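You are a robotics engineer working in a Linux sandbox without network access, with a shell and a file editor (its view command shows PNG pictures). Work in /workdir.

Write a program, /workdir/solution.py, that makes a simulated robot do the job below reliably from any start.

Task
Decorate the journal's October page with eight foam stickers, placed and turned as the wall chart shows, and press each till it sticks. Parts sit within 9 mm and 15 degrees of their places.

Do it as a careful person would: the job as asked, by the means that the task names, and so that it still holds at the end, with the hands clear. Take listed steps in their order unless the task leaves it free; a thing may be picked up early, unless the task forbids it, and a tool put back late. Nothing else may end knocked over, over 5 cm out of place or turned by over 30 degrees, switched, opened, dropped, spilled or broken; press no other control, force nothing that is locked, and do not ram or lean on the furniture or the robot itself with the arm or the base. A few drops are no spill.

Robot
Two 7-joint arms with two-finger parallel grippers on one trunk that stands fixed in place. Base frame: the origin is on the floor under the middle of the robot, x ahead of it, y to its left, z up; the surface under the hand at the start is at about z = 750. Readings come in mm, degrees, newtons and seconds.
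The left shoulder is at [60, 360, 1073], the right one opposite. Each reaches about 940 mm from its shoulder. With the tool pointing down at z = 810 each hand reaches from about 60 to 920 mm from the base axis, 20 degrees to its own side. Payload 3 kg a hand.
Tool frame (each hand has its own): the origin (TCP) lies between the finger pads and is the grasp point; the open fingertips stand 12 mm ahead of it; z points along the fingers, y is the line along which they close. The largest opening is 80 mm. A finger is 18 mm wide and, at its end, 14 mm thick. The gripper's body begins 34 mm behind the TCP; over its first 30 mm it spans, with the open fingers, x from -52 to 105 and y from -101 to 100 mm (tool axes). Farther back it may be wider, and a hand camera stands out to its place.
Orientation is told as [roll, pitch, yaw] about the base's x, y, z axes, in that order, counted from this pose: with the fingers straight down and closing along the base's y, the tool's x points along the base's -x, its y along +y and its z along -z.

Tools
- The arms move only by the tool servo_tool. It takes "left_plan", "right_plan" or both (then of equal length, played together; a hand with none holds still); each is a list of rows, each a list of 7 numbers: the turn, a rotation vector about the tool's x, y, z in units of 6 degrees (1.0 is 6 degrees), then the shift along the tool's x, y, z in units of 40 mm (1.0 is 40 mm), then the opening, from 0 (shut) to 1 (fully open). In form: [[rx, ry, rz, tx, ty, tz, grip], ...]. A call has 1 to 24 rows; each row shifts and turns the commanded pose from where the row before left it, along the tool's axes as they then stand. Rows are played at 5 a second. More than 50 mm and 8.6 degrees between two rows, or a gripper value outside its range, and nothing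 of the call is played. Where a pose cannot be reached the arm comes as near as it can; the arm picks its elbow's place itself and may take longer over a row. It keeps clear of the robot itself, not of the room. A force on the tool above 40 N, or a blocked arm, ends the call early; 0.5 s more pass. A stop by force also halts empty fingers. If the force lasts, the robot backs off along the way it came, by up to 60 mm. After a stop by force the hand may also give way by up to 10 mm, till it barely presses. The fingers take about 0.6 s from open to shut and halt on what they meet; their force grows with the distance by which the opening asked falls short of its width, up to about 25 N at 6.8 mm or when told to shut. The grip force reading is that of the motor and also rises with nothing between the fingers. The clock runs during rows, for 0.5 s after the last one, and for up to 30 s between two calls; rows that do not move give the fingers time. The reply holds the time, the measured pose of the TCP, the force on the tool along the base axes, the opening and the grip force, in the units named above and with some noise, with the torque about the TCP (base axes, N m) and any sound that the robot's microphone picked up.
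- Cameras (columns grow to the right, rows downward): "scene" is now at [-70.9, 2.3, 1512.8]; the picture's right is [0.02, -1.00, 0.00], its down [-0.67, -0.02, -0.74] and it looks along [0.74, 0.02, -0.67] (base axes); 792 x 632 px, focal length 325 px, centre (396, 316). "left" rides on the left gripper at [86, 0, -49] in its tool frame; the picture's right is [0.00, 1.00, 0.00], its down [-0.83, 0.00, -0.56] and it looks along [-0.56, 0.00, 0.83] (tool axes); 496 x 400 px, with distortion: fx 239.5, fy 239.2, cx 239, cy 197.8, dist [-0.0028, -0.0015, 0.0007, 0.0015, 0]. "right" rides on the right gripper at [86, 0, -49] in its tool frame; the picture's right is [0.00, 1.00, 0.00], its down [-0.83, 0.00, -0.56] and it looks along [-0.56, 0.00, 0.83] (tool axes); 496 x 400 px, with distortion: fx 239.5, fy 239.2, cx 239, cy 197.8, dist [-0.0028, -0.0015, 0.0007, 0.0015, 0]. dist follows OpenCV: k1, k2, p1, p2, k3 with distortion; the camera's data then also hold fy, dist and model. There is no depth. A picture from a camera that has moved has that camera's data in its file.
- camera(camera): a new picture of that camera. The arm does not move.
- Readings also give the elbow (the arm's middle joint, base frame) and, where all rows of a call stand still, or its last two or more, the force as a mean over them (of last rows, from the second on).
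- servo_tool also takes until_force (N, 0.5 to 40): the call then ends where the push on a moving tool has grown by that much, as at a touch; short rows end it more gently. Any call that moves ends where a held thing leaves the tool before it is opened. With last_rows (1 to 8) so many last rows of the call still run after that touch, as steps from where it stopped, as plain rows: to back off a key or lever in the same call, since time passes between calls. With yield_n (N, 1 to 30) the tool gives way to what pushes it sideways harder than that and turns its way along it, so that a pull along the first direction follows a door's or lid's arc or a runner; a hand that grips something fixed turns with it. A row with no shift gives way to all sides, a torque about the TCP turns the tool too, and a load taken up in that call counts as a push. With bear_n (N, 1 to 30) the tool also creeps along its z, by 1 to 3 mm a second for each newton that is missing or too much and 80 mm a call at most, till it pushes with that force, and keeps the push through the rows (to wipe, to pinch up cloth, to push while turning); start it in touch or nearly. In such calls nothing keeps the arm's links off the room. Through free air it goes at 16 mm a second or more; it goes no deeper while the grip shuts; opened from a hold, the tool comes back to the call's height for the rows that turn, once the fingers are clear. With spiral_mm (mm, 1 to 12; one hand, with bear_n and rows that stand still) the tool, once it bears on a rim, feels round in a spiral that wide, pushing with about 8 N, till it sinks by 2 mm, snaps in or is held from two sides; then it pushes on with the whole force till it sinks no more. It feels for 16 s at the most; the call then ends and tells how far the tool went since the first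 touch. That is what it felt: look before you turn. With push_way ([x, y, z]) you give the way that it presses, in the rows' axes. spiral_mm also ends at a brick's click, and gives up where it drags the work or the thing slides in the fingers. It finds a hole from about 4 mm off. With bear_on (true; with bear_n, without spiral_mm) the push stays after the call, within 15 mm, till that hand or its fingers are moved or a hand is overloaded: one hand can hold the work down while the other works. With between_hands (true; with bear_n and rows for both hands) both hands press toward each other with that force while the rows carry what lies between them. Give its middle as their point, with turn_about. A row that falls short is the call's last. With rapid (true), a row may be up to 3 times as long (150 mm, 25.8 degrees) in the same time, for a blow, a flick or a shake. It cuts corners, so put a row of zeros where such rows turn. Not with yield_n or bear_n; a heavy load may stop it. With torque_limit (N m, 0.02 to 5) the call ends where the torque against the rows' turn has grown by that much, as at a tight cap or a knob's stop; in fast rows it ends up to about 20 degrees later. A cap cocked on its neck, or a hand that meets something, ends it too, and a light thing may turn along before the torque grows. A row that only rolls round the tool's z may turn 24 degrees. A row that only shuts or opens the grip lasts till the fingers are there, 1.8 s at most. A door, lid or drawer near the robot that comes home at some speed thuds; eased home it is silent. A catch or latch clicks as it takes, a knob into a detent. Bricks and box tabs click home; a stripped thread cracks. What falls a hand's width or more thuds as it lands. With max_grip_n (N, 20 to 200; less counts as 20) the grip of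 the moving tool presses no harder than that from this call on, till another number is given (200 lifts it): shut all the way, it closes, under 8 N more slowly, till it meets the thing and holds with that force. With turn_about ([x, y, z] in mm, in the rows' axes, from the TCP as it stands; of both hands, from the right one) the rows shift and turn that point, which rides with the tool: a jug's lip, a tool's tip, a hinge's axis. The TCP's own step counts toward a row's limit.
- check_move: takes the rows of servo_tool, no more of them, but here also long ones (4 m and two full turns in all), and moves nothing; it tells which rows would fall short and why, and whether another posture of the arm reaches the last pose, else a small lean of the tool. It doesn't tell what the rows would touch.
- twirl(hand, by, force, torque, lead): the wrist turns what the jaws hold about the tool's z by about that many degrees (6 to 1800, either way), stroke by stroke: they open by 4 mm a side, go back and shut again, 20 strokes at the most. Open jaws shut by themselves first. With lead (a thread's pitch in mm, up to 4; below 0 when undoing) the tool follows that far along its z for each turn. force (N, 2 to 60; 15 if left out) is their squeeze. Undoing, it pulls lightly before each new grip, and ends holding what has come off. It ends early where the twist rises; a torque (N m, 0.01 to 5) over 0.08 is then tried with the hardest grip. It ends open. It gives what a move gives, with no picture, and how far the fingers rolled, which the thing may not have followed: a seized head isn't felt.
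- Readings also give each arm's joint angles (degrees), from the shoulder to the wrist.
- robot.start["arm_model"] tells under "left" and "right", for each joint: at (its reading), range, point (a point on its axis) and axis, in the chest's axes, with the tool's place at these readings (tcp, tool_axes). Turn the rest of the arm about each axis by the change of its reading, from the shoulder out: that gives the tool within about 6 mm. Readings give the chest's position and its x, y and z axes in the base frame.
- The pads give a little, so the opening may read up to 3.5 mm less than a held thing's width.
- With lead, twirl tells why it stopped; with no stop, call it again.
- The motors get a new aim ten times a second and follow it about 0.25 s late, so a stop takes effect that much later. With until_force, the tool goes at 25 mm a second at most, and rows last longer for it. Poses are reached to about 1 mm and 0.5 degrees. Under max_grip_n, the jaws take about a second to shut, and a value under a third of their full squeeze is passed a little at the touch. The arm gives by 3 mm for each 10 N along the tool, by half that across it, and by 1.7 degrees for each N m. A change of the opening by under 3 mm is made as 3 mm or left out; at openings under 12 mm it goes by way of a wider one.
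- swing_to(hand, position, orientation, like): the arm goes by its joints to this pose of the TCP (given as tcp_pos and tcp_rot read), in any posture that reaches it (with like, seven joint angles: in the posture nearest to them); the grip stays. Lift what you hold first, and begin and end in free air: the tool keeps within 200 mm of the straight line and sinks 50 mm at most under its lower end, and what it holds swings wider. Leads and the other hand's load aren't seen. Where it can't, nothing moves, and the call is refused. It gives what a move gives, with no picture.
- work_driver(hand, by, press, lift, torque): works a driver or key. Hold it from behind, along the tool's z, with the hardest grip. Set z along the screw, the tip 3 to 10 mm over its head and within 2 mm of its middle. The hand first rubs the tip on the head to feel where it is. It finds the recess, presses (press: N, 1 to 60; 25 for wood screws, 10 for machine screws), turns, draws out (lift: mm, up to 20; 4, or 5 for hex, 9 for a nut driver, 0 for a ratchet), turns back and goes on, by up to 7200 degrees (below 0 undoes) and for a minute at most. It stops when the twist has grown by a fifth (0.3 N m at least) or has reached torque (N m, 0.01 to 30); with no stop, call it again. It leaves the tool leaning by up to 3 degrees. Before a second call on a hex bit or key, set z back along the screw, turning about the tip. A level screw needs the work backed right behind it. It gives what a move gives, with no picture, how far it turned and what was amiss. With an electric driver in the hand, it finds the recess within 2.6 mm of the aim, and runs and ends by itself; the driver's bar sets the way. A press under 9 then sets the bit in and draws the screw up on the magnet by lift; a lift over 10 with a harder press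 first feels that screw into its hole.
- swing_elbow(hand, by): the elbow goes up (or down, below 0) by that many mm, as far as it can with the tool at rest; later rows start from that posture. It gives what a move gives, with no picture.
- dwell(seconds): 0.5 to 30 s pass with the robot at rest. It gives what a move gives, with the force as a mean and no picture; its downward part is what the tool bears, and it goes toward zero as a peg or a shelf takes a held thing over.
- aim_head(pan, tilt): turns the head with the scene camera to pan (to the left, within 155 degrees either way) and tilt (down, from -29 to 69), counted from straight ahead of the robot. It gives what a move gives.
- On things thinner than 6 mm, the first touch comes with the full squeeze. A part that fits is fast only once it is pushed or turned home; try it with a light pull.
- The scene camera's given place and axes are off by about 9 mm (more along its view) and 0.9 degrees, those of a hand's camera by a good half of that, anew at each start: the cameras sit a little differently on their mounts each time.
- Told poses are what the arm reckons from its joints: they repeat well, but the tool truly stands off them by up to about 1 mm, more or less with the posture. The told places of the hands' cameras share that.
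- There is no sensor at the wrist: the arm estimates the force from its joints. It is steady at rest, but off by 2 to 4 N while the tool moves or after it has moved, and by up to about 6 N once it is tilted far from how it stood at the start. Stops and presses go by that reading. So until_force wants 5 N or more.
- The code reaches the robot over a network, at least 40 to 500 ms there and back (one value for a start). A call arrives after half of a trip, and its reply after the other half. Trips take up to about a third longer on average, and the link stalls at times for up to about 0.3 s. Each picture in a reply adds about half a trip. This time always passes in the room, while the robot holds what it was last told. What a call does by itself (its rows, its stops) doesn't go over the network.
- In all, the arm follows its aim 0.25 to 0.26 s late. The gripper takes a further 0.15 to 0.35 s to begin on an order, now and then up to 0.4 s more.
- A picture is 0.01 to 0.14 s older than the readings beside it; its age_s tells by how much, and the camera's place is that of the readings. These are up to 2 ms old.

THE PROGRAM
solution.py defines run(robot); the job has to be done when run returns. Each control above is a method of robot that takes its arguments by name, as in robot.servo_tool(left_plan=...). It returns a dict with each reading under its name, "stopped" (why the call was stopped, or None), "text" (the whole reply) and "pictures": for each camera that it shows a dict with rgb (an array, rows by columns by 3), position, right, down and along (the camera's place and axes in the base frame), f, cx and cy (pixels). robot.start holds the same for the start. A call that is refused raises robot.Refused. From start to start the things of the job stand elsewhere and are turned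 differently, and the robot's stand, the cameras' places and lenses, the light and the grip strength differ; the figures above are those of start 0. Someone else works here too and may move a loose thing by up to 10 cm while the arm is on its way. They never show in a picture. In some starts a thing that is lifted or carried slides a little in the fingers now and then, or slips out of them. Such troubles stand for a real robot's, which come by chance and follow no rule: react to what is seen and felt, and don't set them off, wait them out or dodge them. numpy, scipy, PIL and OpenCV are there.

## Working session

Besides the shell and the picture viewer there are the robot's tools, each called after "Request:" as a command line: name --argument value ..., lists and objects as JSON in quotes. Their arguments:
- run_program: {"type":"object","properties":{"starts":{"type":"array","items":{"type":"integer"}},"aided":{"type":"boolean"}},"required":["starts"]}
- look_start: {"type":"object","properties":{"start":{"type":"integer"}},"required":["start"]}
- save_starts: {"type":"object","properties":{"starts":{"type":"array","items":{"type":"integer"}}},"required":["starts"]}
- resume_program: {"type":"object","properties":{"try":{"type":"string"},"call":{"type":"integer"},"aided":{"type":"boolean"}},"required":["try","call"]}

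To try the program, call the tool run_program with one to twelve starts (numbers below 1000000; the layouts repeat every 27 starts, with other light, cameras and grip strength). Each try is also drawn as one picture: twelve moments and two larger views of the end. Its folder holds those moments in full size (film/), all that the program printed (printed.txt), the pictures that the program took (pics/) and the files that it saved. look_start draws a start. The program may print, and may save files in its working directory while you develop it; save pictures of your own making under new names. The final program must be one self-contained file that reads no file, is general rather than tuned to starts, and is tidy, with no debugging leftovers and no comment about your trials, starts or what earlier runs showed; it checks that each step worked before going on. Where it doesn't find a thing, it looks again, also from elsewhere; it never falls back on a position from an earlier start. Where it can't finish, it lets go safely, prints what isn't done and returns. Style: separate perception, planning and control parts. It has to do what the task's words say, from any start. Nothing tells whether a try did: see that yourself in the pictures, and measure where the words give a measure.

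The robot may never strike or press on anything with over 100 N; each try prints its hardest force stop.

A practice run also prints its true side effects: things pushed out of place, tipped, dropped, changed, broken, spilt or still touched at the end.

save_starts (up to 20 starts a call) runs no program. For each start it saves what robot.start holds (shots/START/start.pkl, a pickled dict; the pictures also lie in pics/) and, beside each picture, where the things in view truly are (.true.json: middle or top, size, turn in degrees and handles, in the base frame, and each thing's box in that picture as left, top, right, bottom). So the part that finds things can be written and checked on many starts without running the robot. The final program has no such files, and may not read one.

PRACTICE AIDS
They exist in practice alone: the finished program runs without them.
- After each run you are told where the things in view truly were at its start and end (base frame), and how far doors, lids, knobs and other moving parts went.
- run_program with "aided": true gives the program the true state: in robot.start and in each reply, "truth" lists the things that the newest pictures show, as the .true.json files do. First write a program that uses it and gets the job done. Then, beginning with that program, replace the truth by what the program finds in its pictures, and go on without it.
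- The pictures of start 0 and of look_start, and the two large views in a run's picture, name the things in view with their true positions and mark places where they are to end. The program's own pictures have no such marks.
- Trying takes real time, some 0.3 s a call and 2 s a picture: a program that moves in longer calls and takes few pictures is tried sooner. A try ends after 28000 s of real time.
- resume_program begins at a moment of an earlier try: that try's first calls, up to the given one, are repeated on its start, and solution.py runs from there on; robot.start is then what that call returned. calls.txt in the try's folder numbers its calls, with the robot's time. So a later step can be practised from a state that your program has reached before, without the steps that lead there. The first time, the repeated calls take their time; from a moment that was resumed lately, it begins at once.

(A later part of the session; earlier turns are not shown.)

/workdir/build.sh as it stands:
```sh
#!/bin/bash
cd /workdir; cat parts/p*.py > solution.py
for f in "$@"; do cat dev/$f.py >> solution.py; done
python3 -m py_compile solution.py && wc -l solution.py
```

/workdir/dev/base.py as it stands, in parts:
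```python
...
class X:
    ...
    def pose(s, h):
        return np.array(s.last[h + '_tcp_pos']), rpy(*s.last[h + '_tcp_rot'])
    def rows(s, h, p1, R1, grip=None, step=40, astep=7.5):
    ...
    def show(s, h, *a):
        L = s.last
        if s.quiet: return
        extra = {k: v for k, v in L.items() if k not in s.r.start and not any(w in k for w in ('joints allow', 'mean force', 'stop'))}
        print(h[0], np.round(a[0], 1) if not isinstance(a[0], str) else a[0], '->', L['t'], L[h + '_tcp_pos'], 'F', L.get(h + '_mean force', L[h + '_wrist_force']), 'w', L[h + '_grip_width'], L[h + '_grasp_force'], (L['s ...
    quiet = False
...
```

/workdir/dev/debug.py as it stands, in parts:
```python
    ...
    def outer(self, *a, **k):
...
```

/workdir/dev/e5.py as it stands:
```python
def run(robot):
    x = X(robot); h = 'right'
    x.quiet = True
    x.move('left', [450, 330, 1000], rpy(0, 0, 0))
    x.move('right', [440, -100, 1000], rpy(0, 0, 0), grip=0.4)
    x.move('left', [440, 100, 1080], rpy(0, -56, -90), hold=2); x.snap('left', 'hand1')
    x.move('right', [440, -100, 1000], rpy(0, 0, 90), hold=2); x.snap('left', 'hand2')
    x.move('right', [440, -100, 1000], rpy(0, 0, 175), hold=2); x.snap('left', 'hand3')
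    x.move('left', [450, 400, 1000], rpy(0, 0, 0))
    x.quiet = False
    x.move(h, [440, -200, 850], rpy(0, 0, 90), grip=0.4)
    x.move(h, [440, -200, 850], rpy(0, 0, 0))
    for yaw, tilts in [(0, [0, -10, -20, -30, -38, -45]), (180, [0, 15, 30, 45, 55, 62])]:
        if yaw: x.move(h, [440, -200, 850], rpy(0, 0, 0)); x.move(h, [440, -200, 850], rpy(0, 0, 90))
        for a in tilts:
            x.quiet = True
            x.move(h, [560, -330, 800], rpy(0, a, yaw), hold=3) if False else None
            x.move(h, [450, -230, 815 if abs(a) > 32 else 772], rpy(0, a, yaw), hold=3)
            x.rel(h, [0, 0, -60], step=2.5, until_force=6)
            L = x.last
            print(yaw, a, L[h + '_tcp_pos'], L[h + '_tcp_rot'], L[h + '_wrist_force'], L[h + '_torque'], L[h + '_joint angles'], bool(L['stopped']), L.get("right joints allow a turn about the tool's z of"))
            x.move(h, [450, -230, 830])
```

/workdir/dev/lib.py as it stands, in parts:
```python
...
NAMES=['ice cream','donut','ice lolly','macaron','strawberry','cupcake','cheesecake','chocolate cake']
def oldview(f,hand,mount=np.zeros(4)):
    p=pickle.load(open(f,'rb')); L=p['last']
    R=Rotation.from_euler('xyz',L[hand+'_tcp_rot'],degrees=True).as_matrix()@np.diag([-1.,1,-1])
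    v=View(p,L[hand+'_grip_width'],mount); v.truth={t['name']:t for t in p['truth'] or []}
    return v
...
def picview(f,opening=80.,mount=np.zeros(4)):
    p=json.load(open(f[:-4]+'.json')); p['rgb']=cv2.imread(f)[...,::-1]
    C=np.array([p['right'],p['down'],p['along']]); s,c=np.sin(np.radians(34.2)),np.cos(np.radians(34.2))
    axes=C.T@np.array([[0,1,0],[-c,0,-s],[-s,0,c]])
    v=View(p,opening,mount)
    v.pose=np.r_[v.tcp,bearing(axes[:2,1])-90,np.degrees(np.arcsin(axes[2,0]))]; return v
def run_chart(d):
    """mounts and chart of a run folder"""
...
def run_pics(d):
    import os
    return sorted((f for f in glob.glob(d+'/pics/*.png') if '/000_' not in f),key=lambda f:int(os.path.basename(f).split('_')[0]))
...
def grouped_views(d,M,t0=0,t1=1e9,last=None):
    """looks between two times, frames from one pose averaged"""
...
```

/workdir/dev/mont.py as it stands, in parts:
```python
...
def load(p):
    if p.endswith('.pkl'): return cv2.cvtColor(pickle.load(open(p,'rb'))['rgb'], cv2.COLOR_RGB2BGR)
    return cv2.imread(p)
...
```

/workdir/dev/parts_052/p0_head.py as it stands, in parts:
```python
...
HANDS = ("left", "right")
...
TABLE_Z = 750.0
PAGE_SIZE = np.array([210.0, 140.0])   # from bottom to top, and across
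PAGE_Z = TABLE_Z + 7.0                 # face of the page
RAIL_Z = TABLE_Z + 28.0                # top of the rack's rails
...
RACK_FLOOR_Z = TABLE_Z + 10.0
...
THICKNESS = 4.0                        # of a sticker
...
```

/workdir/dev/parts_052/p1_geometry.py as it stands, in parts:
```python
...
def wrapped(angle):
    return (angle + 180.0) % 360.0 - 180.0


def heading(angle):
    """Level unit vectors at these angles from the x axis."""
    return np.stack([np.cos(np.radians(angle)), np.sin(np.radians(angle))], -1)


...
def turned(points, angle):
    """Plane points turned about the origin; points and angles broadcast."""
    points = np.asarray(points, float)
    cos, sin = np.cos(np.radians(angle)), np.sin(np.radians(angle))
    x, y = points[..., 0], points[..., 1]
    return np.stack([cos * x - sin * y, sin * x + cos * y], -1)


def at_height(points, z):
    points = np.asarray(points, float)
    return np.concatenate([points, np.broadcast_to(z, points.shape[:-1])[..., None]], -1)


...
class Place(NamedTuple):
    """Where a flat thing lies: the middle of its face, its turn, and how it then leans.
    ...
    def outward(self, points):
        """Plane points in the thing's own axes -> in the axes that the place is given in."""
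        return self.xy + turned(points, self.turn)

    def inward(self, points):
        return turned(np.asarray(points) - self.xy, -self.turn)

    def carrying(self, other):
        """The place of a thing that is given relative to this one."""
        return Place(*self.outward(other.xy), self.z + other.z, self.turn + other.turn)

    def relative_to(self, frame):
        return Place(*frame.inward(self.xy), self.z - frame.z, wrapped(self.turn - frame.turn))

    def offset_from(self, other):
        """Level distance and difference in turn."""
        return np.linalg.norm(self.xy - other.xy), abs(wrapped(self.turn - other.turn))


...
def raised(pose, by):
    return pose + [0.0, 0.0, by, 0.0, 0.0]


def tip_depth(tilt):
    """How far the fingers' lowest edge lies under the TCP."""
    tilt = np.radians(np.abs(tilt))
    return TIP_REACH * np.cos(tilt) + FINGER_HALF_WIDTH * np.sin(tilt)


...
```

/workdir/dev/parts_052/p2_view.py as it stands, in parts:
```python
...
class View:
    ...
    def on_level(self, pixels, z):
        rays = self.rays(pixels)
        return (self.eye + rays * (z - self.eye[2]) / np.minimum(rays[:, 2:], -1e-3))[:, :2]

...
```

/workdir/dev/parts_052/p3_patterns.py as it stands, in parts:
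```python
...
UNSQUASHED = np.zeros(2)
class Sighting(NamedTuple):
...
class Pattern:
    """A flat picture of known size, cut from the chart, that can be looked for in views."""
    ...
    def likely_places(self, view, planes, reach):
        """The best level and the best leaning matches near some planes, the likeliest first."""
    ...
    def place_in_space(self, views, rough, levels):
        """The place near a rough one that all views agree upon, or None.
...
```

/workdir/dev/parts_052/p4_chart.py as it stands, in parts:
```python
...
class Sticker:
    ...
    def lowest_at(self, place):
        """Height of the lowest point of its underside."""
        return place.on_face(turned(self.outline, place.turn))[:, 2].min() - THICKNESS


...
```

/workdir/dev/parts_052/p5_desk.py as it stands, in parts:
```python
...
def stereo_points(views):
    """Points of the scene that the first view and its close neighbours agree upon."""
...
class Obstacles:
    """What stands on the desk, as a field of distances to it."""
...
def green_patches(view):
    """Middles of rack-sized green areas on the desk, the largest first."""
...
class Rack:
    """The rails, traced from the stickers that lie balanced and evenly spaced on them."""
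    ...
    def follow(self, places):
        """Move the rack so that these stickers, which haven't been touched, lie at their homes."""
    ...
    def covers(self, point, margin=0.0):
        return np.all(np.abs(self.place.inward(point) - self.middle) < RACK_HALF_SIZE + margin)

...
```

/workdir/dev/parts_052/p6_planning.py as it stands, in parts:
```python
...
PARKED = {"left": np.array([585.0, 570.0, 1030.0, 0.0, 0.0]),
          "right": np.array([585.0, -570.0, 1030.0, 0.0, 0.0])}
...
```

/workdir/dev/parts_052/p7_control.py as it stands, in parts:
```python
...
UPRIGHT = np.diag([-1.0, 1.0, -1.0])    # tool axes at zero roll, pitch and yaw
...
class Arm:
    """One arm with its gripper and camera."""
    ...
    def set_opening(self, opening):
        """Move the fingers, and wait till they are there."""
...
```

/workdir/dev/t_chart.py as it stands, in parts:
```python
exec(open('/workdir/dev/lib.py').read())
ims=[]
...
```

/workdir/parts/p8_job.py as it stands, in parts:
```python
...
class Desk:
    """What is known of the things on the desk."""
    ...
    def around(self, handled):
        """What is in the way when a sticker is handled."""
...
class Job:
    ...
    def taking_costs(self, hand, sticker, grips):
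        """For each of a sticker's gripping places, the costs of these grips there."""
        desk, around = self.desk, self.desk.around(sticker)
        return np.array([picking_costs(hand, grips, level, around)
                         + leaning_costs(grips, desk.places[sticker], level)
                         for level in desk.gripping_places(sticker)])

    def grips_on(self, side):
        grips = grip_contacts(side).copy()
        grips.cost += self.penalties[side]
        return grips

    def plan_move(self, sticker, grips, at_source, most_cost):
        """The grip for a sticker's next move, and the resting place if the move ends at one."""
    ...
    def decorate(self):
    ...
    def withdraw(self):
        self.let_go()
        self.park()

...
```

```bash
cd /workdir && grep -n "class Sticker" -A42 parts/p4_chart.py | head -80; grep -n "class Side" -A14 parts/p4_chart.py; cat > dev/fuzz.py <<'EOF'
"""Whole job on a kinematic fake robot with truth-based perception and many random mishaps: hunts for exceptions."""
exec(open('/workdir/dev/lib.py').read())
import traceback, time, os, re
from types import SimpleNamespace
def prep(d):
    f='/tmp/prep_%s.pkl'%os.path.basename(d)
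    if not os.path.exists(f):
        M,chart=run_chart(d); P=[]
        for h in HANDS:
            V=[v for v in (picview(g,80,M[h]) for g in run_pics(d)[:30] if g.endswith(h+'.png')) if abs(v.pose[4]-10)<1.5 and v.pose[2]>1000 and abs(v.pose[3])<2][:5]
            P.append(stereo_points(V))
        pickle.dump((np.concatenate(P),),open(f,'wb'))
    return pickle.load(open(f,'rb'))[0]
LAY={5000:(-100,(750,-172),0),5001:(0,(783,-75),7),5002:(-50,(789,-124),2),5003:(50,(745,-53),-3),5004:(0,(768,-78),19),5005:(100,(760,16),-6),5006:(-50,(762,-125),-11),5009:(100,(783,12),1)}
REL=np.array([(68,0),(-60,56),(0,56),(68,56),(-60,0),(-60,-56),(0,0),(0,-56.)]); DT=[-10,0,20,0,0,-20,0,20]
_,CH=run_chart('/workdir/runs/052_start5008')
class Fake:
    class Refused(Exception): pass
    def __init__(s):
        s.h={h:SimpleNamespace(p=np.array([550.,200*k,1060]),R=UPRIGHT.copy(),op=80.,sq=0.) for h,k in (('left',1),('right',-1))}
        s.calls=0; s.start=s.reply()
    def reply(s,stop=None):
        r={'stopped':stop}; s.calls+=1
        for h,a in s.h.items():
            r.update({h+'_tcp_pos':a.p.tolist(),h+'_tcp_rot':Rotation.from_matrix(a.R@UPRIGHT).as_euler('xyz',degrees=True).tolist(),h+'_joint angles':[0,0,rng.choice([0,70,110],p=[.9,.08,.02]),0,0,0,0],h+'_grip_width':a.op,h+'_grasp_force':a.sq,h+'_wrist_force':[0,0,0]})
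        return r
    def servo_tool(s,left_plan=None,right_plan=None,until_force=None,max_grip_n=None):
        a=s.h['left' if left_plan else 'right']; rows=np.array(left_plan or right_plan)
        assert 1<=len(rows)<=24 and np.isfinite(rows).all() and np.linalg.norm(rows[:,:3],axis=1).max()*6<=8.6 and np.linalg.norm(rows[:,3:6],axis=1).max()*40<=50 and 0<=rows[:,6].min() and rows[:,6].max()<=1,rows
        for r in rows:
            if r[6]*80>a.op+2: a.sq=0.
            a.op=r[6]*80; a.p=a.p+a.R@r[3:6]*40; a.R=a.R@Rotation.from_rotvec(r[:3]*6,degrees=True).as_matrix()
            tilt=np.degrees(np.arctan2(a.R[2,0],-a.R[2,2]))
            if until_force and r[5]>0 and a.p[2]-tip_depth(tilt)<ground(a.p[:2])+.5: return s.reply('touch')
        if a.sq and rng.random()<PSLIP: a.sq=0.; return s.reply('the held thing left the tool')
        if rng.random()<0.0015: return s.reply('blocked')
        return s.reply()
    def swing_to(s,hand,position,orientation,like):
        if rng.random()<.05: raise s.Refused('no')
        a=s.h[hand]; a.p=np.array(position); a.R=Rotation.from_euler('xyz',orientation,degrees=True).as_matrix()@UPRIGHT; return s.reply()
def ground(xy):
    return PAGE_Z if np.all(np.abs(W.page.inward(xy))<PAGE_SIZE/2) else RACK_FLOOR_Z if J.desk.rack.covers(xy) else TABLE_Z
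def drop(k,xy,spread):
    xy=xy+rng.normal(0,spread,2); side=k.back if rng.random()<.3 else k.face
    lean=rng.uniform(13,75)*heading(rng.uniform(0,360)) if rng.random()<.35 else np.zeros(2)
    p=Place(*xy,0.,rng.uniform(-180,180),*lean); old=k.up; k.up=side
    W.t[k]=(p._replace(z=ground(xy)-k.lowest_at(p)+(4 if rng.random()<.05 else 0)),side); k.up=old
def truth_of(pat):
    if pat is J.lettering: return W.page
    for k,(p,side) in W.t.items():
        if side.pattern is pat: return p
def search(self,view,around,reach,turn_range=180.,squash=UNSQUASHED,leniency=0.):
    assert view is not None
    if rng.random()<.03: return None
    if any(a.holding for a in J.arms.values()) and self is not J.lettering: return Sighting(around._replace(x=around.x+rng.normal(0,1.5),turn=around.turn+rng.normal(0,4)),.9)
    p=truth_of(self)
    if p and np.abs(p.xy-around.xy).max()<reach and p.offset_from(around)[1]<turn_range+10: return Sighting(around._replace(x=p.x,y=p.y,turn=p.turn),rng.uniform(.85,1))
Pattern.search=search
Pattern.likely_places=lambda self,view,planes,reach:[p] if planes and (p:=truth_of(self)) and np.abs(p.xy-planes[0].xy).max()<reach and rng.random()<PSEE else []
Pattern.place_in_space=lambda self,views,rough,levels:(min(levels),truth_of(self) if rng.random()<.9 else None)[1]
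def loose_things(views,middle,reach,known):
    pen=np.array([560,W.page.y-330])+np.outer(np.arange(-80,80,2.),heading(60.))
    return pen[np.abs(pen-middle).max(1)<reach]
Arm.look=lambda self,frames=1:SimpleNamespace()
def grip(self,width,squash,most=0):
    self.set_opening(width-squash)
    if rng.random()<.1: return False
    self.robot.h[self.hand].sq=5.; self.squeeze=5.; return True
Arm.grip=grip
def press_down(self,top,force,seconds):
    self.follow([raised(top,12.)]); return force*(1 if rng.random()<.95 else .5)
Arm.press_down=press_down
_t,_n=Job.transfer,Job.nudge
def transfer(self,k,c):
    n=self.moves[k]
    try:
        _t(self,k,c)
        if self.moves[k]>n:
            p=self.desk.places[k]; s=1 if rng.random()<.9 else 5
            W.t[k]=(Place(*(p.xy+rng.normal(0,s,2)),p.z,p.turn+rng.normal(0,2*s)),k.up)
    except Failure:
        if self.moves[k]>n and k in self.lost: drop(k,self.desk.places[k].xy,25 if k in self.ways else 12)
        raise
    finally:
        if rng.random()<.03:
            new=Place(*(W.page.xy+rng.normal(0,20,2)),PAGE_Z,W.page.turn+rng.normal(0,6))
            for q,(p,s) in W.t.items():
                if ground(p.xy)==PAGE_Z and not p.lean: W.t[q]=(new.carrying(p.relative_to(W.page)),s)
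            W.page=new
def nudge(self,k):
    r=_n(self,k)
    if r: drop(k,W.t[k][0].xy,8)
    return r
Job.transfer,Job.nudge=transfer,nudge
for seed in range(int(sys.argv[1]),int(sys.argv[2])):
    rng=np.random.default_rng(seed); s=list(LAY)[seed%len(LAY)]; dy,c,yaw=LAY[s]
    PSLIP=rng.choice([.01,.03,.05]); PSEE=rng.choice([.9,.9,.15])
    st,lett=CH
    for k in st: k.up=k.face
    R=Fake(); J=Job(R); J.stickers,J.lettering=st,lett
    W=SimpleNamespace(page=Place(605,230+dy,PAGE_Z,0.))
    J.desk=Desk(Obstacles(prep('/workdir/runs/052_start%d'%s)),W.page)
    J.desk.places={k:Place(*(c+turned(r-(turned(k.outline,dt).min(0)+turned(k.outline,dt).max(0))/2,yaw)),782.,yaw+dt) for k,r,dt in zip(st,REL,DT)}
    J.desk.rack=Rack(J.desk.places); W.t={k:(p,k.face) for k,p in J.desk.places.items()}
    t0=time.time(); note=''
    try:
        for a in J.arms.values(): a.follow([PARKED[a.hand]])
        try: J.decorate()
        except Failure as e: note='GIVEN UP %s @ %s'%(e,[f.name for f in traceback.extract_tb(e.__traceback__)])
        try: J.withdraw()
        except Failure as e: note+=' NOPARK %s'%e
    except Failure: pass
    except Exception: note='CRASH '+traceback.format_exc()
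    print(seed,s,'pslip',PSLIP,'psee',PSEE,'calls',R.calls,'moves',sum(J.moves.values()),'pressed',len(J.pressed),'%.0fs'%(time.time()-t0),[(NAMES[i],J.troubles.get(k),np.round(W.t[k][0]).tolist(),W.t[k][1] is k.face,J.moves[k]) for i,k in enumerate(st) if k not in J.pressed],note,flush=True)
EOF
export OMP_NUM_THREADS=1 OPENBLAS_NUM_THREADS=1; (timeout 500 python3 dev/fuzz.py 0 100 > /tmp/fz0.txt 2>&1 &) ; timeout 500 python3 dev/fuzz.py 100 200 > /tmp/fz1.txt 2>&1; cat /tmp/fz0.txt /tmp/fz1.txt
```

```text
18:class Sticker:
19-    name: str
20-    goal: Place             # relative to the page
21-    face: Side
22-    back: Side
23-    up: Side                # the side that it was last seen from
24-
25-    @property
26-    def pattern(self):
27-        return self.up.pattern
28-
29-    @property
30-    def outline(self):
31-        return self.up.outline
32-
33-    def lowest_at(self, place):
34-        """Height of the lowest point of its underside."""
35-        return place.on_face(turned(self.outline, place.turn))[:, 2].min() - THICKNESS
36-
37-
38-def sharpened_corners(corners, ink):
39-    """Corners of a four-sided frame, from lines fitted along the middle of its strokes."""
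40-    lines, offsets = [], np.arange(-5, 5.01, 0.25)
41-    for start, end in zip(corners, np.roll(corners, -1, 0)):
42-        normal = turned(unit(end - start), 90)
43-        along = start + np.linspace(0.08, 0.92, 40)[:, None] * (end - start)
44-        across = (along[:, None] + offsets[:, None] * normal).astype(np.float32)
45-        depth = cv2.remap(ink, across, None, cv2.INTER_LINEAR)
46-        weight = np.maximum(depth - 0.5 * depth.max(1, keepdims=True), 1e-9)
47-        stroke = along + np.outer(weight @ offsets / weight.sum(1), normal)
48-        dx, dy, x, y = cv2.fitLine(np.float32(stroke), cv2.DIST_HUBER, 0.3, 0.01, 0.01).ravel()
49-        lines.append(np.cross([x, y, 1], [x + dx, y + dy, 1]))
50-    crossings = np.cross(np.roll(lines, 1, 0), lines)
51-    return crossings[:, :2] / crossings[:, 2:]
52-
53-
54-def find_chart_frame(view):
55-    """Pixels of the corners of the page-shaped frame on the wall ahead, or None.
56-
57-    Their order: bottom right, top right, top left, bottom left.
58-    """
59-    for level in (0.2, 0.14, 0.1, 0.07, 0.05):
60-        blank = (view.ink < level).astype(np.uint8)
11:class Side:
12-    """A sticker as it shows from one side."""
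13-    pattern: Pattern
14-    outline: np.ndarray     # closely spaced points of its convex outline, in its own axes
15-
16-
17-@dataclass(eq=False)
18-class Sticker:
19-    name: str
20-    goal: Place             # relative to the page
21-    face: Side
22-    back: Side
23-    up: Side                # the side that it was last seen from
24-
25-    @property
0 5000 pslip 0.05 psee 0.9 calls 641 moves 22 pressed 8 43s [] 
1 5001 pslip 0.03 psee 0.9 calls 424 moves 16 pressed 8 18s [] 
2 5002 pslip 0.05 psee 0.9 calls 692 moves 27 pressed 8 32s [] 
3 5003 pslip 0.05 psee 0.9 calls 460 moves 17 pressed 8 20s [] 
4 5004 pslip 0.05 psee 0.15 calls 756 moves 10 pressed 6 31s [('macaron', "it wasn't found", [503.0, 242.0, 761.0, -54.0, 0.0, 0.0], True, 2), ('strawberry', "it wasn't found", [711.0, -98.0, 782.0, 19.0, 0.0, 0.0], True, 0)] 
5 5005 pslip 0.05 psee 0.15 calls 685 moves 10 pressed 4 34s [('ice cream', "it wasn't found", [541.0, 337.0, 761.0, 62.0, 0.0, 0.0], True, 2), ('donut', "it wasn't found", [559.0, 388.0, 765.0, -73.0, 0.0, 0.0], True, 2), ('cheesecake', 'another sticker lies in its place', [761.0, 16.0, 782.0, -6.0, 0.0, 0.0], True, 0), ('chocolate cake', 'another sticker lies in its place', [754.0, -41.0, 782.0, 14.0, 0.0, 0.0], True, 0)] 
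6 5006 pslip 0.03 psee 0.9 calls 418 moves 18 pressed 8 15s [] 
7 5009 pslip 0.05 psee 0.9 calls 440 moves 15 pressed 7 16s [('macaron', 'no grip on it is within reach and clear of other things', [866.0, 77.0, 764.0, -67.0, 0.0, 0.0], True, 1)] 
8 5000 pslip 0.05 psee 0.9 calls 397 moves 16 pressed 8 18s [] 
9 5001 pslip 0.03 psee 0.15 calls 1328 moves 16 pressed 5 46s [('ice lolly', "it wasn't found", [774.0, -36.0, 764.0, -178.0, 0.0, 0.0], False, 1), ('cheesecake', "it wasn't found", [784.0, -74.0, 782.0, 7.0, 0.0, 0.0], True, 0), ('chocolate cake', "it wasn't found", [558.0, 143.0, 761.0, 3.0, 0.0, 0.0], True, 1)] 
10 5002 pslip 0.05 psee 0.15 calls 1013 moves 11 pressed 3 39s [('ice cream', "it wasn't found", [544.0, 162.0, 761.0, 84.0, 0.0, 0.0], False, 6), ('ice lolly', "it wasn't found", [540.0, 206.0, 761.0, 4.0, 0.0, 0.0], True, 1), ('cupcake', 'another sticker lies in its place', [730.0, -181.0, 782.0, -18.0, 0.0, 0.0], True, 0), ('cheesecake', "it wasn't found", [790.0, -124.0, 782.0, 2.0, 0.0, 0.0], True, 0), ('chocolate cake', 'another sticker lies in its place', [791.0, -181.0, 782.0, 22.0, 0.0, 0.0], True, 0)] 
11 5003 pslip 0.01 psee 0.9 calls 358 moves 13 pressed 8 12s [] 
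12 5004 pslip 0.03 psee 0.9 calls 444 moves 14 pressed 7 21s [('ice lolly', 'no grip on it is within reach and clear of other things', [766.0, -27.0, 764.0, -73.0, 0.0, 0.0], True, 1)] 
13 5005 pslip 0.05 psee 0.15 calls 1012 moves 20 pressed 7 42s [('cheesecake', "it wasn't found", [603.0, 398.0, 775.0, 56.0, 44.0, 60.0], True, 3)] 
14 5006 pslip 0.01 psee 0.15 calls 594 moves 10 pressed 6 25s [('donut', "it wasn't found", [713.0, -58.0, 782.0, -11.0, 0.0, 0.0], True, 0), ('cupcake', "it wasn't found", [530.0, 219.0, 761.0, 4.0, 0.0, 0.0], True, 1)] 
15 5009 pslip 0.05 psee 0.15 calls 821 moves 10 pressed 5 36s [('macaron', 'no grip on it is within reach and clear of other things', [867.0, 111.0, 754.0, 26.0, 0.0, 0.0], True, 1), ('strawberry', "it wasn't found", [668.0, 22.0, 754.0, -147.0, 0.0, 0.0], True, 1), ('cheesecake', "it wasn't found", [498.0, 325.0, 761.0, -2.0, 0.0, 0.0], True, 1)] 
100 5004 pslip 0.05 psee 0.15 calls 947 moves 14 pressed 6 47s [('ice cream', "it wasn't found", [825.0, -39.0, 764.0, 74.0, 0.0, 0.0], True, 1), ('chocolate cake', "it wasn't found", [807.0, -145.0, 764.0, -167.0, 0.0, 0.0], True, 1)] 
101 5005 pslip 0.01 psee 0.15 calls 256 moves 11 pressed 8 11s [] 
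102 5006 pslip 0.03 psee 0.9 calls 561 moves 16 pressed 7 26s [('macaron', "it wasn't found", [602.0, 507.0, 754.0, -174.0, 0.0, 0.0], True, 6)] 
103 5009 pslip 0.03 psee 0.9 calls 411 moves 17 pressed 8 16s [] 
104 5000 pslip 0.05 psee 0.15 calls 595 moves 15 pressed 7 28s [('cupcake', "it wasn't found", [497.0, 195.0, 758.0, -132.0, 0.0, 0.0], True, 2)] 
105 5001 pslip 0.01 psee 0.9 calls 354 moves 14 pressed 8 12s [] 
106 5002 pslip 0.03 psee 0.15 calls 607 moves 11 pressed 4 27s [('ice cream', "it wasn't found", [545.0, 133.0, 761.0, -110.0, 0.0, 0.0], True, 2), ('ice lolly', "it wasn't found", [676.0, 132.0, 761.0, 2.0, 0.0, 0.0], True, 2), ('cheesecake', 'another sticker lies in its place', [790.0, -124.0, 782.0, 2.0, 0.0, 0.0], True, 0), ('chocolate cake', 'another sticker lies in its place', [791.0, -181.0, 782.0, 22.0, 0.0, 0.0], True, 0)] 
107 5003 pslip 0.01 psee 0.9 calls 500 moves 21 pressed 8 21s [] 
108 5004 pslip 0.01 psee 0.15 calls 603 moves 11 pressed 4 23s [('ice lolly', "it wasn't found", [750.0, -27.0, 782.0, 39.0, 0.0, 0.0], True, 1), ('macaron', "it wasn't found", [610.0, 182.0, 761.0, 1.0, 0.0, 0.0], True, 2), ('cheesecake', 'another sticker lies in its place', [768.0, -77.0, 782.0, 19.0, 0.0, 0.0], True, 0), ('chocolate cake', 'another sticker lies in its place', [787.0, -132.0, 782.0, 39.0, 0.0, 0.0], True, 0)] 
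109 5005 pslip 0.03 psee 0.9 calls 388 moves 18 pressed 8 15s [] 
110 5006 pslip 0.03 psee 0.15 calls 383 moves 15 pressed 8 16s [] 
111 5009 pslip 0.03 psee 0.9 calls 360 moves 16 pressed 8 14s [] 
112 5000 pslip 0.01 psee 0.9 calls 351 moves 14 pressed 8 15s [] 
113 5001 pslip 0.01 psee 0.9 calls 371 moves 15 pressed 8 13s [] 
114 5002 pslip 0.01 psee 0.15 calls 449 moves 10 pressed 5 18s [('ice lolly', "it wasn't found", [605.0, 151.0, 761.0, 47.0, 0.0, 0.0], True, 2), ('cheesecake', 'another sticker lies in its place', [790.0, -124.0, 782.0, 2.0, 0.0, 0.0], True, 0), ('chocolate cake', 'another sticker lies in its place', [791.0, -181.0, 782.0, 22.0, 0.0, 0.0], True, 0)] 
115 5003 pslip 0.03 psee 0.15 calls 650 moves 12 pressed 5 34s [('ice lolly', 'no grip on it is within reach and clear of other things', [719.0, 194.0, 754.0, -144.0, 0.0, 0.0], True, 2), ('cheesecake', "it wasn't found", [625.0, 178.0, 754.0, -160.0, 0.0, 0.0], False, 1), ('chocolate cake', "it wasn't found", [530.0, 234.0, 761.0, -0.0, 0.0, 0.0], True, 1)] 
116 5004 pslip 0.01 psee 0.9 calls 529 moves 16 pressed 7 22s [('macaron', 'no grip on it is within reach and clear of other things', [812.0, 31.0, 754.0, 97.0, 0.0, 0.0], False, 2)] 
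117 5005 pslip 0.01 psee 0.15 calls 491 moves 9 pressed 7 16s [('ice cream', "it wasn't found", [831.0, 11.0, 782.0, -16.0, 0.0, 0.0], True, 0)] 
118 5006 pslip 0.03 psee 0.15 calls 651 moves 14 pressed 6 24s [('ice cream', "it wasn't found", [834.0, -127.0, 781.0, 120.0, -30.0, 35.0], True, 1), ('ice lolly', "it wasn't found", [677.0, 129.0, 761.0, -0.0, 0.0, 0.0], True, 2)] 
119 5009 pslip 0.03 psee 0.15 calls 771 moves 11 pressed 5 33s [('ice cream', "it wasn't found", [527.0, 331.0, 761.0, 33.0, 0.0, 0.0], True, 1), ('cheesecake', 'another sticker lies in its place', [784.0, 12.0, 782.0, 1.0, 0.0, 0.0], True, 0), ('chocolate cake', "it wasn't found", [784.0, -45.0, 782.0, 21.0, 0.0, 0.0], True, 0)] 
120 5000 pslip 0.01 psee 0.15 calls 511 moves 11 pressed 6 24s [('ice lolly', 'no grip on it is within reach and clear of other things', [749.0, -118.0, 782.0, 20.0, 0.0, 0.0], True, 0), ('strawberry', "it wasn't found", [586.0, 183.0, 767.0, -25.0, 29.0, 2.0], True, 1)] 
```

```bash
cd /workdir && python3 - <<'EOF'
s=open('dev/fuzz.py').read()
head=s[:s.index('for seed in range')]
open('dev/fuzz2.py','w').write(head+'''
for seed in range(int(sys.argv[1]),int(sys.argv[2])):
    rng=np.random.default_rng(seed); s=list(LAY)[seed%len(LAY)]; dy,c,yaw=LAY[s]
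    st,lett=CH
    for k in st: k.up=k.face
    R=Fake(); J=Job(R); J.stickers,J.lettering=st,lett
    W=SimpleNamespace(page=Place(605,230+dy,PAGE_Z,0.))
    D=J.desk=Desk(Obstacles(prep('/workdir/runs/052_start%d'%s)),W.page)
    D.places={k:Place(*(c+turned(r-(turned(k.outline,dt).min(0)+turned(k.outline,dt).max(0))/2,yaw)),782.,yaw+dt) for k,r,dt in zip(st,REL,DT)}
    D.rack=Rack(D.places); home=dict(D.places)
    tops=D.rack.tops(); rails=cKDTree(tops[np.abs(tops[:,2]-RAIL_Z)<.1,:2])
    for trial in range(12):
        for k in st: k.up=k.face; D.places[k]=D.page.carrying(k.goal)
        i=rng.integers(8); k=st[i]; k.up=k.back if rng.random()<.25 else k.face
        for _ in range(1000):
            f=rng.choice([0,rng.random()]); xy=home[k].xy*(1-f)+f*D.page.xy+rng.normal(0,30,2); p=Place(*xy,ground(xy)+THICKNESS,rng.uniform(-180,180))
            o=p.outward(np.r_[k.outline,.5*k.outline])
            if len({ground(q) for q in o[::3]})==1 and rails.query(o)[0].min()>1.5 and np.linalg.norm(o-[698,98+dy],axis=1).min()>43: break
        D.places[k]=p; txt=''; up='face' if k.up is k.face else 'BACK'
        for n in range(3):
            try: G=J.grips_on(k.up); ch,rest=J.plan_move(k,G,{h:J.taking_costs(h,k,G).min(0) for h in HANDS},np.inf)
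            except Failure as e: txt+='FAIL '; break
            txt+='%.0f '%ch.cost; D.places[k]=rest
            if not rest: break
        print(s,NAMES[i].replace(' ','_'),up,'z%.0f'%p.z,np.round(p[:2]),np.round(D.rack.place.inward(p.xy)-D.rack.middle),'%.0f'%wrapped(p.turn-yaw),txt,flush=True)
''')
EOF
export OMP_NUM_THREADS=1 OPENBLAS_NUM_THREADS=1; (timeout 400 python3 dev/fuzz.py 200 300 > /tmp/fz0.txt 2>&1 &) ; timeout 400 python3 dev/fuzz2.py 0 200 > /tmp/fz2.txt 2>&1; wc -l /tmp/fz0.txt /tmp/fz2.txt; grep -c . /tmp/fz2.txt; awk '{print $4}' /tmp/fz2.txt | sort | uniq -c; grep FAIL /tmp/fz2.txt; grep -A14 -E "CRASH" /tmp/fz0.txt; grep -E "GIVEN|NOPARK" /tmp/fz0.txt
```

```text
   15 /tmp/fz0.txt
  777 /tmp/fz2.txt
  792 total
777
    377 z754
    213 z761
    187 z764
5001 ice_cream face z754 [929. -94.] [139. -38.] -114 FAIL 
5001 macaron face z754 [757.  80.] [-10. 157.] 92 FAIL 
5001 macaron face z754 [754.  57.] [-16. 135.] -160 FAIL 
5003 strawberry face z754 [633. 136.] [-125.  183.] 13 FAIL 
5004 ice_cream BACK z754 [902.  12.] [152.  40.] 124 FAIL 
5005 macaron face z754 [709. 133.] [-66. 111.] 171 FAIL 
5005 macaron face z754 [645. 239.] [-140.  211.] 47 FAIL 
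5006 ice_lolly face z754 [654.  90.] [-150.  191.] -98 FAIL 
5009 macaron face z754 [889.  54.] [103.  39.] 108 FAIL 
5000 macaron face z754 [ 888. -103.] [135.  68.] -70 FAIL 
5001 ice_cream face z754 [923. -67.] [136. -10.] 142 FAIL 
5001 cupcake face z754 [694.  37.] [-78. 123.] 22 FAIL 
5001 donut face z754 [698.  38.] [-74. 123.] -90 FAIL 
5001 cheesecake face z754 [774.  57.] [  4. 132.] -43 FAIL 
5002 macaron BACK z754 [865. -14.] [ 77. 107.] -22 FAIL 
5003 macaron face z754 [819. 131.] [ 62. 187.] -72 FAIL 
5004 strawberry face z754 [640.  98.] [-66. 209.] -119 FAIL 
5004 ice_lolly face z754 [745.  51.] [ 17. 130.] 51 FAIL 
5006 strawberry face z754 [648.  14.] [-141.  115.] -179 FAIL 
5009 ice_cream face z754 [917.   5.] [129. -11.] 131 FAIL 
5000 cupcake face z754 [634.  30.] [-119.  203.] -178 FAIL 
5001 macaron face z754 [896. -18.] [115.  42.] 51 FAIL 
5001 ice_lolly face z754 [725.  39.] [-47. 120.] -52 FAIL 
5001 macaron BACK z754 [767.  53.] [ -3. 128.] -136 FAIL 
5001 strawberry face z754 [641. 137.] [-117.  228.] -76 FAIL 
5001 ice_lolly face z754 [645. 135.] [-114.  226.] -128 FAIL 
5002 ice_cream face z754 [753.   5.] [-35. 131.] -135 FAIL 
5003 macaron BACK z754 [746. 196.] [-14. 248.] -21 FAIL 
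5003 strawberry face z754 [639. 164.] [-120.  212.] -154 FAIL 
5004 ice_cream face z754 [879. -46.] [111.  -7.] 98 FAIL 
5004 cupcake face z754 [633.  86.] [-76. 200.] 152 FAIL 
5004 cheesecake face z754 [641. 116.] [-59. 225.] -45 FAIL 
5005 ice_cream face z754 [890.   1.] [127.  -3.] -138 FAIL 
5006 cupcake face z754 [625.  65.] [-173.  161.] 85 FAIL 
5006 macaron face z754 [876. -38.] [ 92. 107.] -173 FAIL 
5006 donut face z754 [719. -10.] [-68. 105.] -108 FAIL 
5009 ice_cream face z754 [908.  34.] [121.  18.] 115 FAIL 
5009 strawberry BACK z754 [645. 230.] [-137.  221.] 90 FAIL 
5009 donut face z754 [668. 147.] [-115.  137.] -174 FAIL 
5000 ice_lolly face z754 [758. -34.] [  4. 138.] -47 FAIL 
5000 macaron face z754 [738. -56.] [-15. 116.] -172 FAIL 
5001 cheesecake face z754 [647. 121.] [-114.  212.] 88 FAIL 
5001 ice_lolly face z754 [766.  77.] [ -2. 153.] 120 FAIL 
5002 strawberry face z754 [635.  51.] [-151.  181.] 118 FAIL 
5003 cupcake face z754 [ 711. -173.] [ -32. -121.] 143 FAIL 
5003 cheesecake face z761 [688. 223.] [-74. 273.] 62 FAIL 
5004 macaron face z754 [855.  29.] [113.  72.] 174 FAIL 
5004 macaron face z754 [766.  64.] [ 41. 134.] -2 FAIL 
5005 donut face z754 [678. 141.] [-98. 116.] 73 FAIL 
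5006 macaron face z754 [ 909. -111.] [138.  41.] -130 FAIL 
5006 donut face z754 [750.  -4.] [-38. 117.] 13 FAIL 
5006 donut BACK z754 [665.   0.] [-123.  105.] -57 FAIL 
5009 macaron face z754 [919. 117.] [134. 101.] 141 FAIL 
5001 cheesecake face z754 [730.  41.] [-42. 122.] 102 FAIL 
5001 macaron BACK z754 [894. -43.] [110.  17.] -20 FAIL 
5001 cheesecake face z754 [747.  49.] [-24. 128.] 134 FAIL 
5001 ice_cream face z754 [806.  53.] [ 35. 124.] -144 FAIL 
5001 ice_cream face z754 [903. -97.] [112. -38.] 77 FAIL 
5002 strawberry BACK z754 [631.  33.] [-156.  164.] -53 FAIL 
5003 chocolate_cake face z754 [643. 188.] [-117.  236.] 175 FAIL 
5003 ice_lolly face z754 [653. 191.] [-107.  239.] -96 FAIL 
5004 donut BACK z754 [648. 137.] [-46. 243.] -11 FAIL 
5004 chocolate_cake face z754 [727.  34.] [ -6. 120.] -40 FAIL 
5006 macaron BACK z754 [885. -57.] [104.  89.] -63 FAIL 
5009 macaron face z754 [901.  15.] [114.  -0.] 133 FAIL 
5009 strawberry face z754 [641. 221.] [-141.  213.] 138 FAIL 
5001 chocolate_cake face z754 [639. 131.] [-121.  222.] 145 FAIL 
5001 ice_lolly face z754 [736. 143.] [-23. 223.] 179 FAIL 
5002 macaron face z754 [941. -53.] [151.  64.] 24 FAIL 
5004 macaron face z754 [795.  48.] [ 64. 110.] 123 FAIL 
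5004 macaron BACK z754 [873.  23.] [128.  60.] 51 FAIL 
5004 macaron face z754 [765. 110.] [ 56. 178.] 113 FAIL 
5004 macaron BACK z754 [814.  94.] [ 97. 147.] -75 FAIL 
5005 macaron BACK z754 [910. 120.] [135. 118.] -130 FAIL 
5005 macaron face z754 [731. 141.] [-45. 122.] -112 FAIL 
5006 macaron face z754 [791.  28.] [ -4. 156.] 8 FAIL 
5009 macaron BACK z754 [904.  50.] [117.  35.] -69 FAIL 
5009 cheesecake face z754 [643. 214.] [-139.  206.] 144 FAIL 
5009 macaron face z754 [760. 216.] [-23. 205.] -38 FAIL 
5001 ice_lolly BACK z754 [757.  70.] [-12. 147.] -130 FAIL 
5001 ice_cream BACK z754 [896. -73.] [109. -13.] 95 FAIL 
5001 macaron BACK z754 [798.  44.] [ 26. 116.] 167 FAIL 
5002 cheesecake face z754 [675.  -7.] [-113.  122.] -64 FAIL 
5002 ice_cream BACK z754 [827.  45.] [ 41. 167.] 81 FAIL 
5003 strawberry face z754 [635. 155.] [-124.  203.] -159 FAIL 
5004 macaron BACK z754 [864. -29.] [102.  14.] -107 FAIL 
5004 donut BACK z754 [731.  37.] [ -0. 121.] -162 FAIL 
5004 macaron BACK z754 [779.  60.] [ 52. 127.] 154 FAIL 
5004 ice_cream BACK z754 [883. -60.] [110. -21.] -59 FAIL 
5005 ice_lolly face z754 [726. 134.] [-49. 114.] -115 FAIL 
5005 ice_lolly BACK z754 [643. 232.] [-142.  204.] 10 FAIL 
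5006 donut face z754 [637.  87.] [-166.  186.] -61 FAIL 
5009 ice_cream BACK z754 [929.  -0.] [142. -16.] 6 FAIL 
5000 ice_lolly face z754 [711. -62.] [-42. 110.] -164 FAIL 
5001 donut face z754 [732.  44.] [-39. 125.] -116 FAIL 
5001 cheesecake face z754 [756.  46.] [-15. 123.] -98 FAIL 
5001 ice_lolly BACK z754 [785.  32.] [ 11. 106.] -121 FAIL 
5002 donut face z754 [717. -11.] [-72. 116.] -132 FAIL 
5003 cupcake face z754 [642. 124.] [-116.  172.] 24 FAIL 
5003 macaron face z754 [836.  50.] [ 82. 107.] 27 FAIL 
5004 ice_cream face z754 [772.  58.] [ 45. 127.] -175 FAIL 
5004 macaron face z754 [872.  16.] [125.  54.] -47 FAIL 
5004 cupcake face z754 [630. 127.] [-66. 239.] -175 FAIL 
5005 cheesecake face z754 [720. 140.] [-56. 120.] -111 FAIL 
5006 cheesecake face z754 [645.  79.] [-157.  179.] 146 FAIL 
5006 ice_lolly BACK z754 [631.  62.] [-167.  160.] -112 FAIL 
5006 macaron face z754 [846.  -3.] [ 56. 135.] 71 FAIL 
5006 macaron face z754 [872. -34.] [ 87. 110.] 100 FAIL 
5009 cheesecake face z754 [728. 130.] [-56. 119.] 63 FAIL 
5000 ice_lolly BACK z754 [809. -29.] [ 55. 142.] 28 FAIL 
5000 cupcake face z754 [633.  35.] [-120.  208.] 55 FAIL 
```

```bash
cd /workdir && cat > dev/fuzz3.py <<'EOF'
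exec(open('/workdir/dev/lib.py').read())
import traceback, time, warnings
d='/workdir/runs/052_start%s'%sys.argv[1]
M,(st,lett)=run_chart(d); V=grouped_views(d,M,60)
rng=np.random.default_rng(int(sys.argv[1])); t0=time.time(); n=Counter(); errs=Counter()
while time.time()-t0<200:
    i=rng.integers(len(V)-1); v,w=V[i],V[i+1]
    ahead=v.on_level([v.lens[:2,2]],PAGE_Z)[0]
    lean=rng.uniform(13,80)*heading(rng.uniform(0,360)) if rng.random()<.35 else np.zeros(2)
    p=Place(*(ahead+rng.normal(0,rng.choice([30,150,500]),2)),rng.uniform(750,800),rng.uniform(-180,180),*lean)
    k=st[rng.integers(8)]; pat=(k.face if rng.random()<.6 else k.back).pattern
    what=rng.integers(6); n[int(what)]+=1
    try:
        if what==0: pat.search(v,p,rng.choice([10,30]),30,heading(rng.uniform(0,360))*rng.choice([0,.2]))
        if what==1: pat.likely_places(v,[p],120)
        if what==2: pat.place_in_space([v,rng.choice([v,w])],p,[754.,761.])
        if what==3: loose_things([v,w],p.xy,80.,at_height(p.xy+rng.normal(0,60,(rng.choice([5,5000,50000]),2)),757.))
        if what==4: lett.search(v,Place(*p[:4]),15,8)
        if what==5: green_patches(v)
    except Exception:
        e=traceback.format_exc(); errs[e]+=1
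        if errs[e]==1: print(e)
print(n,sum(errs.values()))
EOF
export OMP_NUM_THREADS=1 OPENBLAS_NUM_THREADS=1; (python3 dev/fuzz3.py 5007 > /tmp/a.txt 2>&1 &); python3 dev/fuzz3.py 5006 2>&1 | tail -40; sleep 10; tail -40 /tmp/a.txt; ./build.sh; python3 dev/lint.py
```

```text
Traceback (most recent call last):
  File "/workdir/dev/fuzz3.py", line 16, in <module>
    if what==2: pat.place_in_space([v,rng.choice([v,w])],p,[754.,761.])
                ~~~~~~~~~~~~~~~~~~^^^^^^^^^^^^^^^^^^^^^^^^^^^^^^^^^^^^^
  File "<string>", line 441, in place_in_space
  File "<string>", line 561, in triangulate
numpy.linalg.LinAlgError: Singular matrix

Counter({1: 349, 0: 346, 5: 345, 3: 343, 4: 322, 2: 318}) 1
Traceback (most recent call last):
  File "/workdir/dev/fuzz3.py", line 16, in <module>
    if what==2: pat.place_in_space([v,rng.choice([v,w])],p,[754.,761.])
                ~~~~~~~~~~~~~~~~~~^^^^^^^^^^^^^^^^^^^^^^^^^^^^^^^^^^^^^
  File "<string>", line 441, in place_in_space
  File "<string>", line 561, in triangulate
numpy.linalg.LinAlgError: Singular matrix

Counter({3: 349, 4: 344, 1: 344, 2: 323, 5: 321, 0: 321}) 2
2373 solution.py
long: []
once: []
undefined: set()
```

```bash
cd /workdir && sed -n 488,540p parts/p6_planning.py; sed -n 140,200p parts/p6_planning.py
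```

```text
class Choice(NamedTuple):
    cost: float
    hand: str
    contact: np.record


def cheapest(costs, contacts):
    """The best of the contacts, given their costs for each hand."""
    return min((Choice(cost.min(), hand, contacts[cost.argmin()]) for hand, cost in costs.items()),
               key=lambda choice: choice.cost)


def plan_transfer(grips, at_source, at_end, rests, around, direct_cost, relay_cost):
    """The cost of taking a sticker to its end, from each hand's costs there and at its source.

    With it comes the next move: a choice of grip and, where no grip suits both places, the
    resting place on which the sticker is first laid, else None.
    """
    def leg(known, other_costs, rest, keep):
        choices = []
        for hand in HANDS:
            best = np.argsort(known[hand])[:keep]
            cost = known[hand][best] + other_costs(hand, grips[best], rest, around)
            choices.append(cheapest({hand: cost}, grips[best]))
        return min(choices, key=lambda choice: choice.cost)

    firsts = {hand: grips.cost + at_source[hand] for hand in HANDS}
    seconds = {hand: np.where(grips.depth, np.inf, grips.cost + at_end[hand]) for hand in HANDS}
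    direct = cheapest({hand: firsts[hand] + at_end[hand] for hand in HANDS}, grips)
    total, best = direct.cost + direct_cost, (direct, None)
    least = sum(min(map(np.min, costs.values())) for costs in (firsts, seconds))
    for rest in rests:
        detour = relay_cost + TABLE_COST * (rest.z < PAGE_Z)
        if total <= least + detour + 0.3:
            break
        first = leg(firsts, laying_costs, rest, 40)
        cost = detour + first.cost + leg(seconds, picking_costs, rest, 30).cost
        if cost < total:
            total, best = cost, (first, rest)
    return total, best
    best = np.argmax(merit - np.minimum(reach_costs(hand, tops), 50.0))
    return tops[best], gaps[:, best].min()


def hover_over(hand, pose, obstacles):
    """Where the last look before a contact is taken: higher where the camera hangs low."""
    rise = max(HOVER - min(pose[4], 0.0), CARRY_Z + 6.0 - pose[2])
    return way_up(hand, pose, rise, obstacles)[0]


def room_below(poses, obstacles):
    """How far the TCP is from standing over anything taller than the rack."""
    return obstacles.gap(at_height(poses[:, :2], RAIL_Z + 25.0))


def level_route(hand, start, goal, obstacles, floor, margin, berth):
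    """Waypoints up to a height, around what stands in the way, and down; or None.

    The hand keeps a margin from all things, and what it holds a berth from being over tall
    ones. Near an end of the route, it need not do better than that end itself.
    """
    ends, gaps = zip(*(way_up(hand, end, max(floor - end[2], 0.0), obstacles)
                       for end in (start, goal)))
    own_gaps = clearances(hand, np.array([start, goal]), obstacles)
    if floor > CARRY_Z and np.any(gaps < np.minimum(own_gaps - 1.5, margin)):
        return None
    first, last = ends = np.array(ends)
    end_gaps = travel_clearances(hand, ends, obstacles)
    berth = min(berth, *room_below(ends, obstacles) - 1.5)
    strained = np.isinf(reach_costs(hand, ends))

    def passable(one, other):
        poses = subdivided([one, other], 15.0, 6.0)
        from_ends = np.linalg.norm(poses[:, None, :3] - ends[:, :3], axis=2)
        needed = np.minimum(margin, np.min(end_gaps - 1.5 + 0.1 * from_ends, 1))
        excused = np.any(from_ends[:, strained] < 100.0, 1)
        return (np.all(np.isfinite(reach_costs(hand, poses)) | excused)
                and room_below(poses, obstacles).min() >= berth
                and np.all(travel_clearances(hand, poses, obstacles) >= needed))

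    if passable(first, last):
        return [first, last, goal]
    rings = (radius * heading(np.arange(0.0, 360.0, 45.0)) for radius in (60, 130, 210, 300))
    shifts = np.pad(np.r_[[[0.0, 0.0]], *rings], ((0, 0), (0, 3)))
    exits = [pose for pose in first + shifts if passable(first, pose)]
    entries = [pose for pose in last + shifts if passable(pose, last)]
    routes = [[first, one, other, last, goal] for one, other in product(exits, entries)]
    routes.sort(key=lambda route: np.linalg.norm(np.diff(route, axis=0)[:, :3], axis=1).sum())
    return next((route for route in routes if passable(route[1], route[2])), None)


def plan_route(hand, start, goal, obstacles, carrying):
    """Waypoints from one pose to another, as low as the things on the desk allow."""
    berth, over_all = 12.0 if carrying else -np.inf, obstacles.highest + 60.0
    for limits in ((CARRY_Z, 25.0, berth), (CARRY_Z, 14.0, berth), (CARRY_Z + 40, 14.0, berth),
                   (over_all - 65, 14.0, berth), (over_all, 14.0, berth), (over_all, 14.0, -np.inf),
                   (CARRY_Z + 40, 5.0, -np.inf), (CARRY_Z, 5.0, -np.inf)):
        route = level_route(hand, start, goal, obstacles, *limits)
        if route:
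            return route
    raise OutOfReach(f"the {hand} arm has no free way")
```

```bash
cd /workdir && rm -rf dev/parts_053 && cp -r parts dev/parts_053 && cp solution.py dev/solution_053.py && df -h /workdir | tail -1
```

```text
/dev/vda        252G  2.6G   79G   4% /
```

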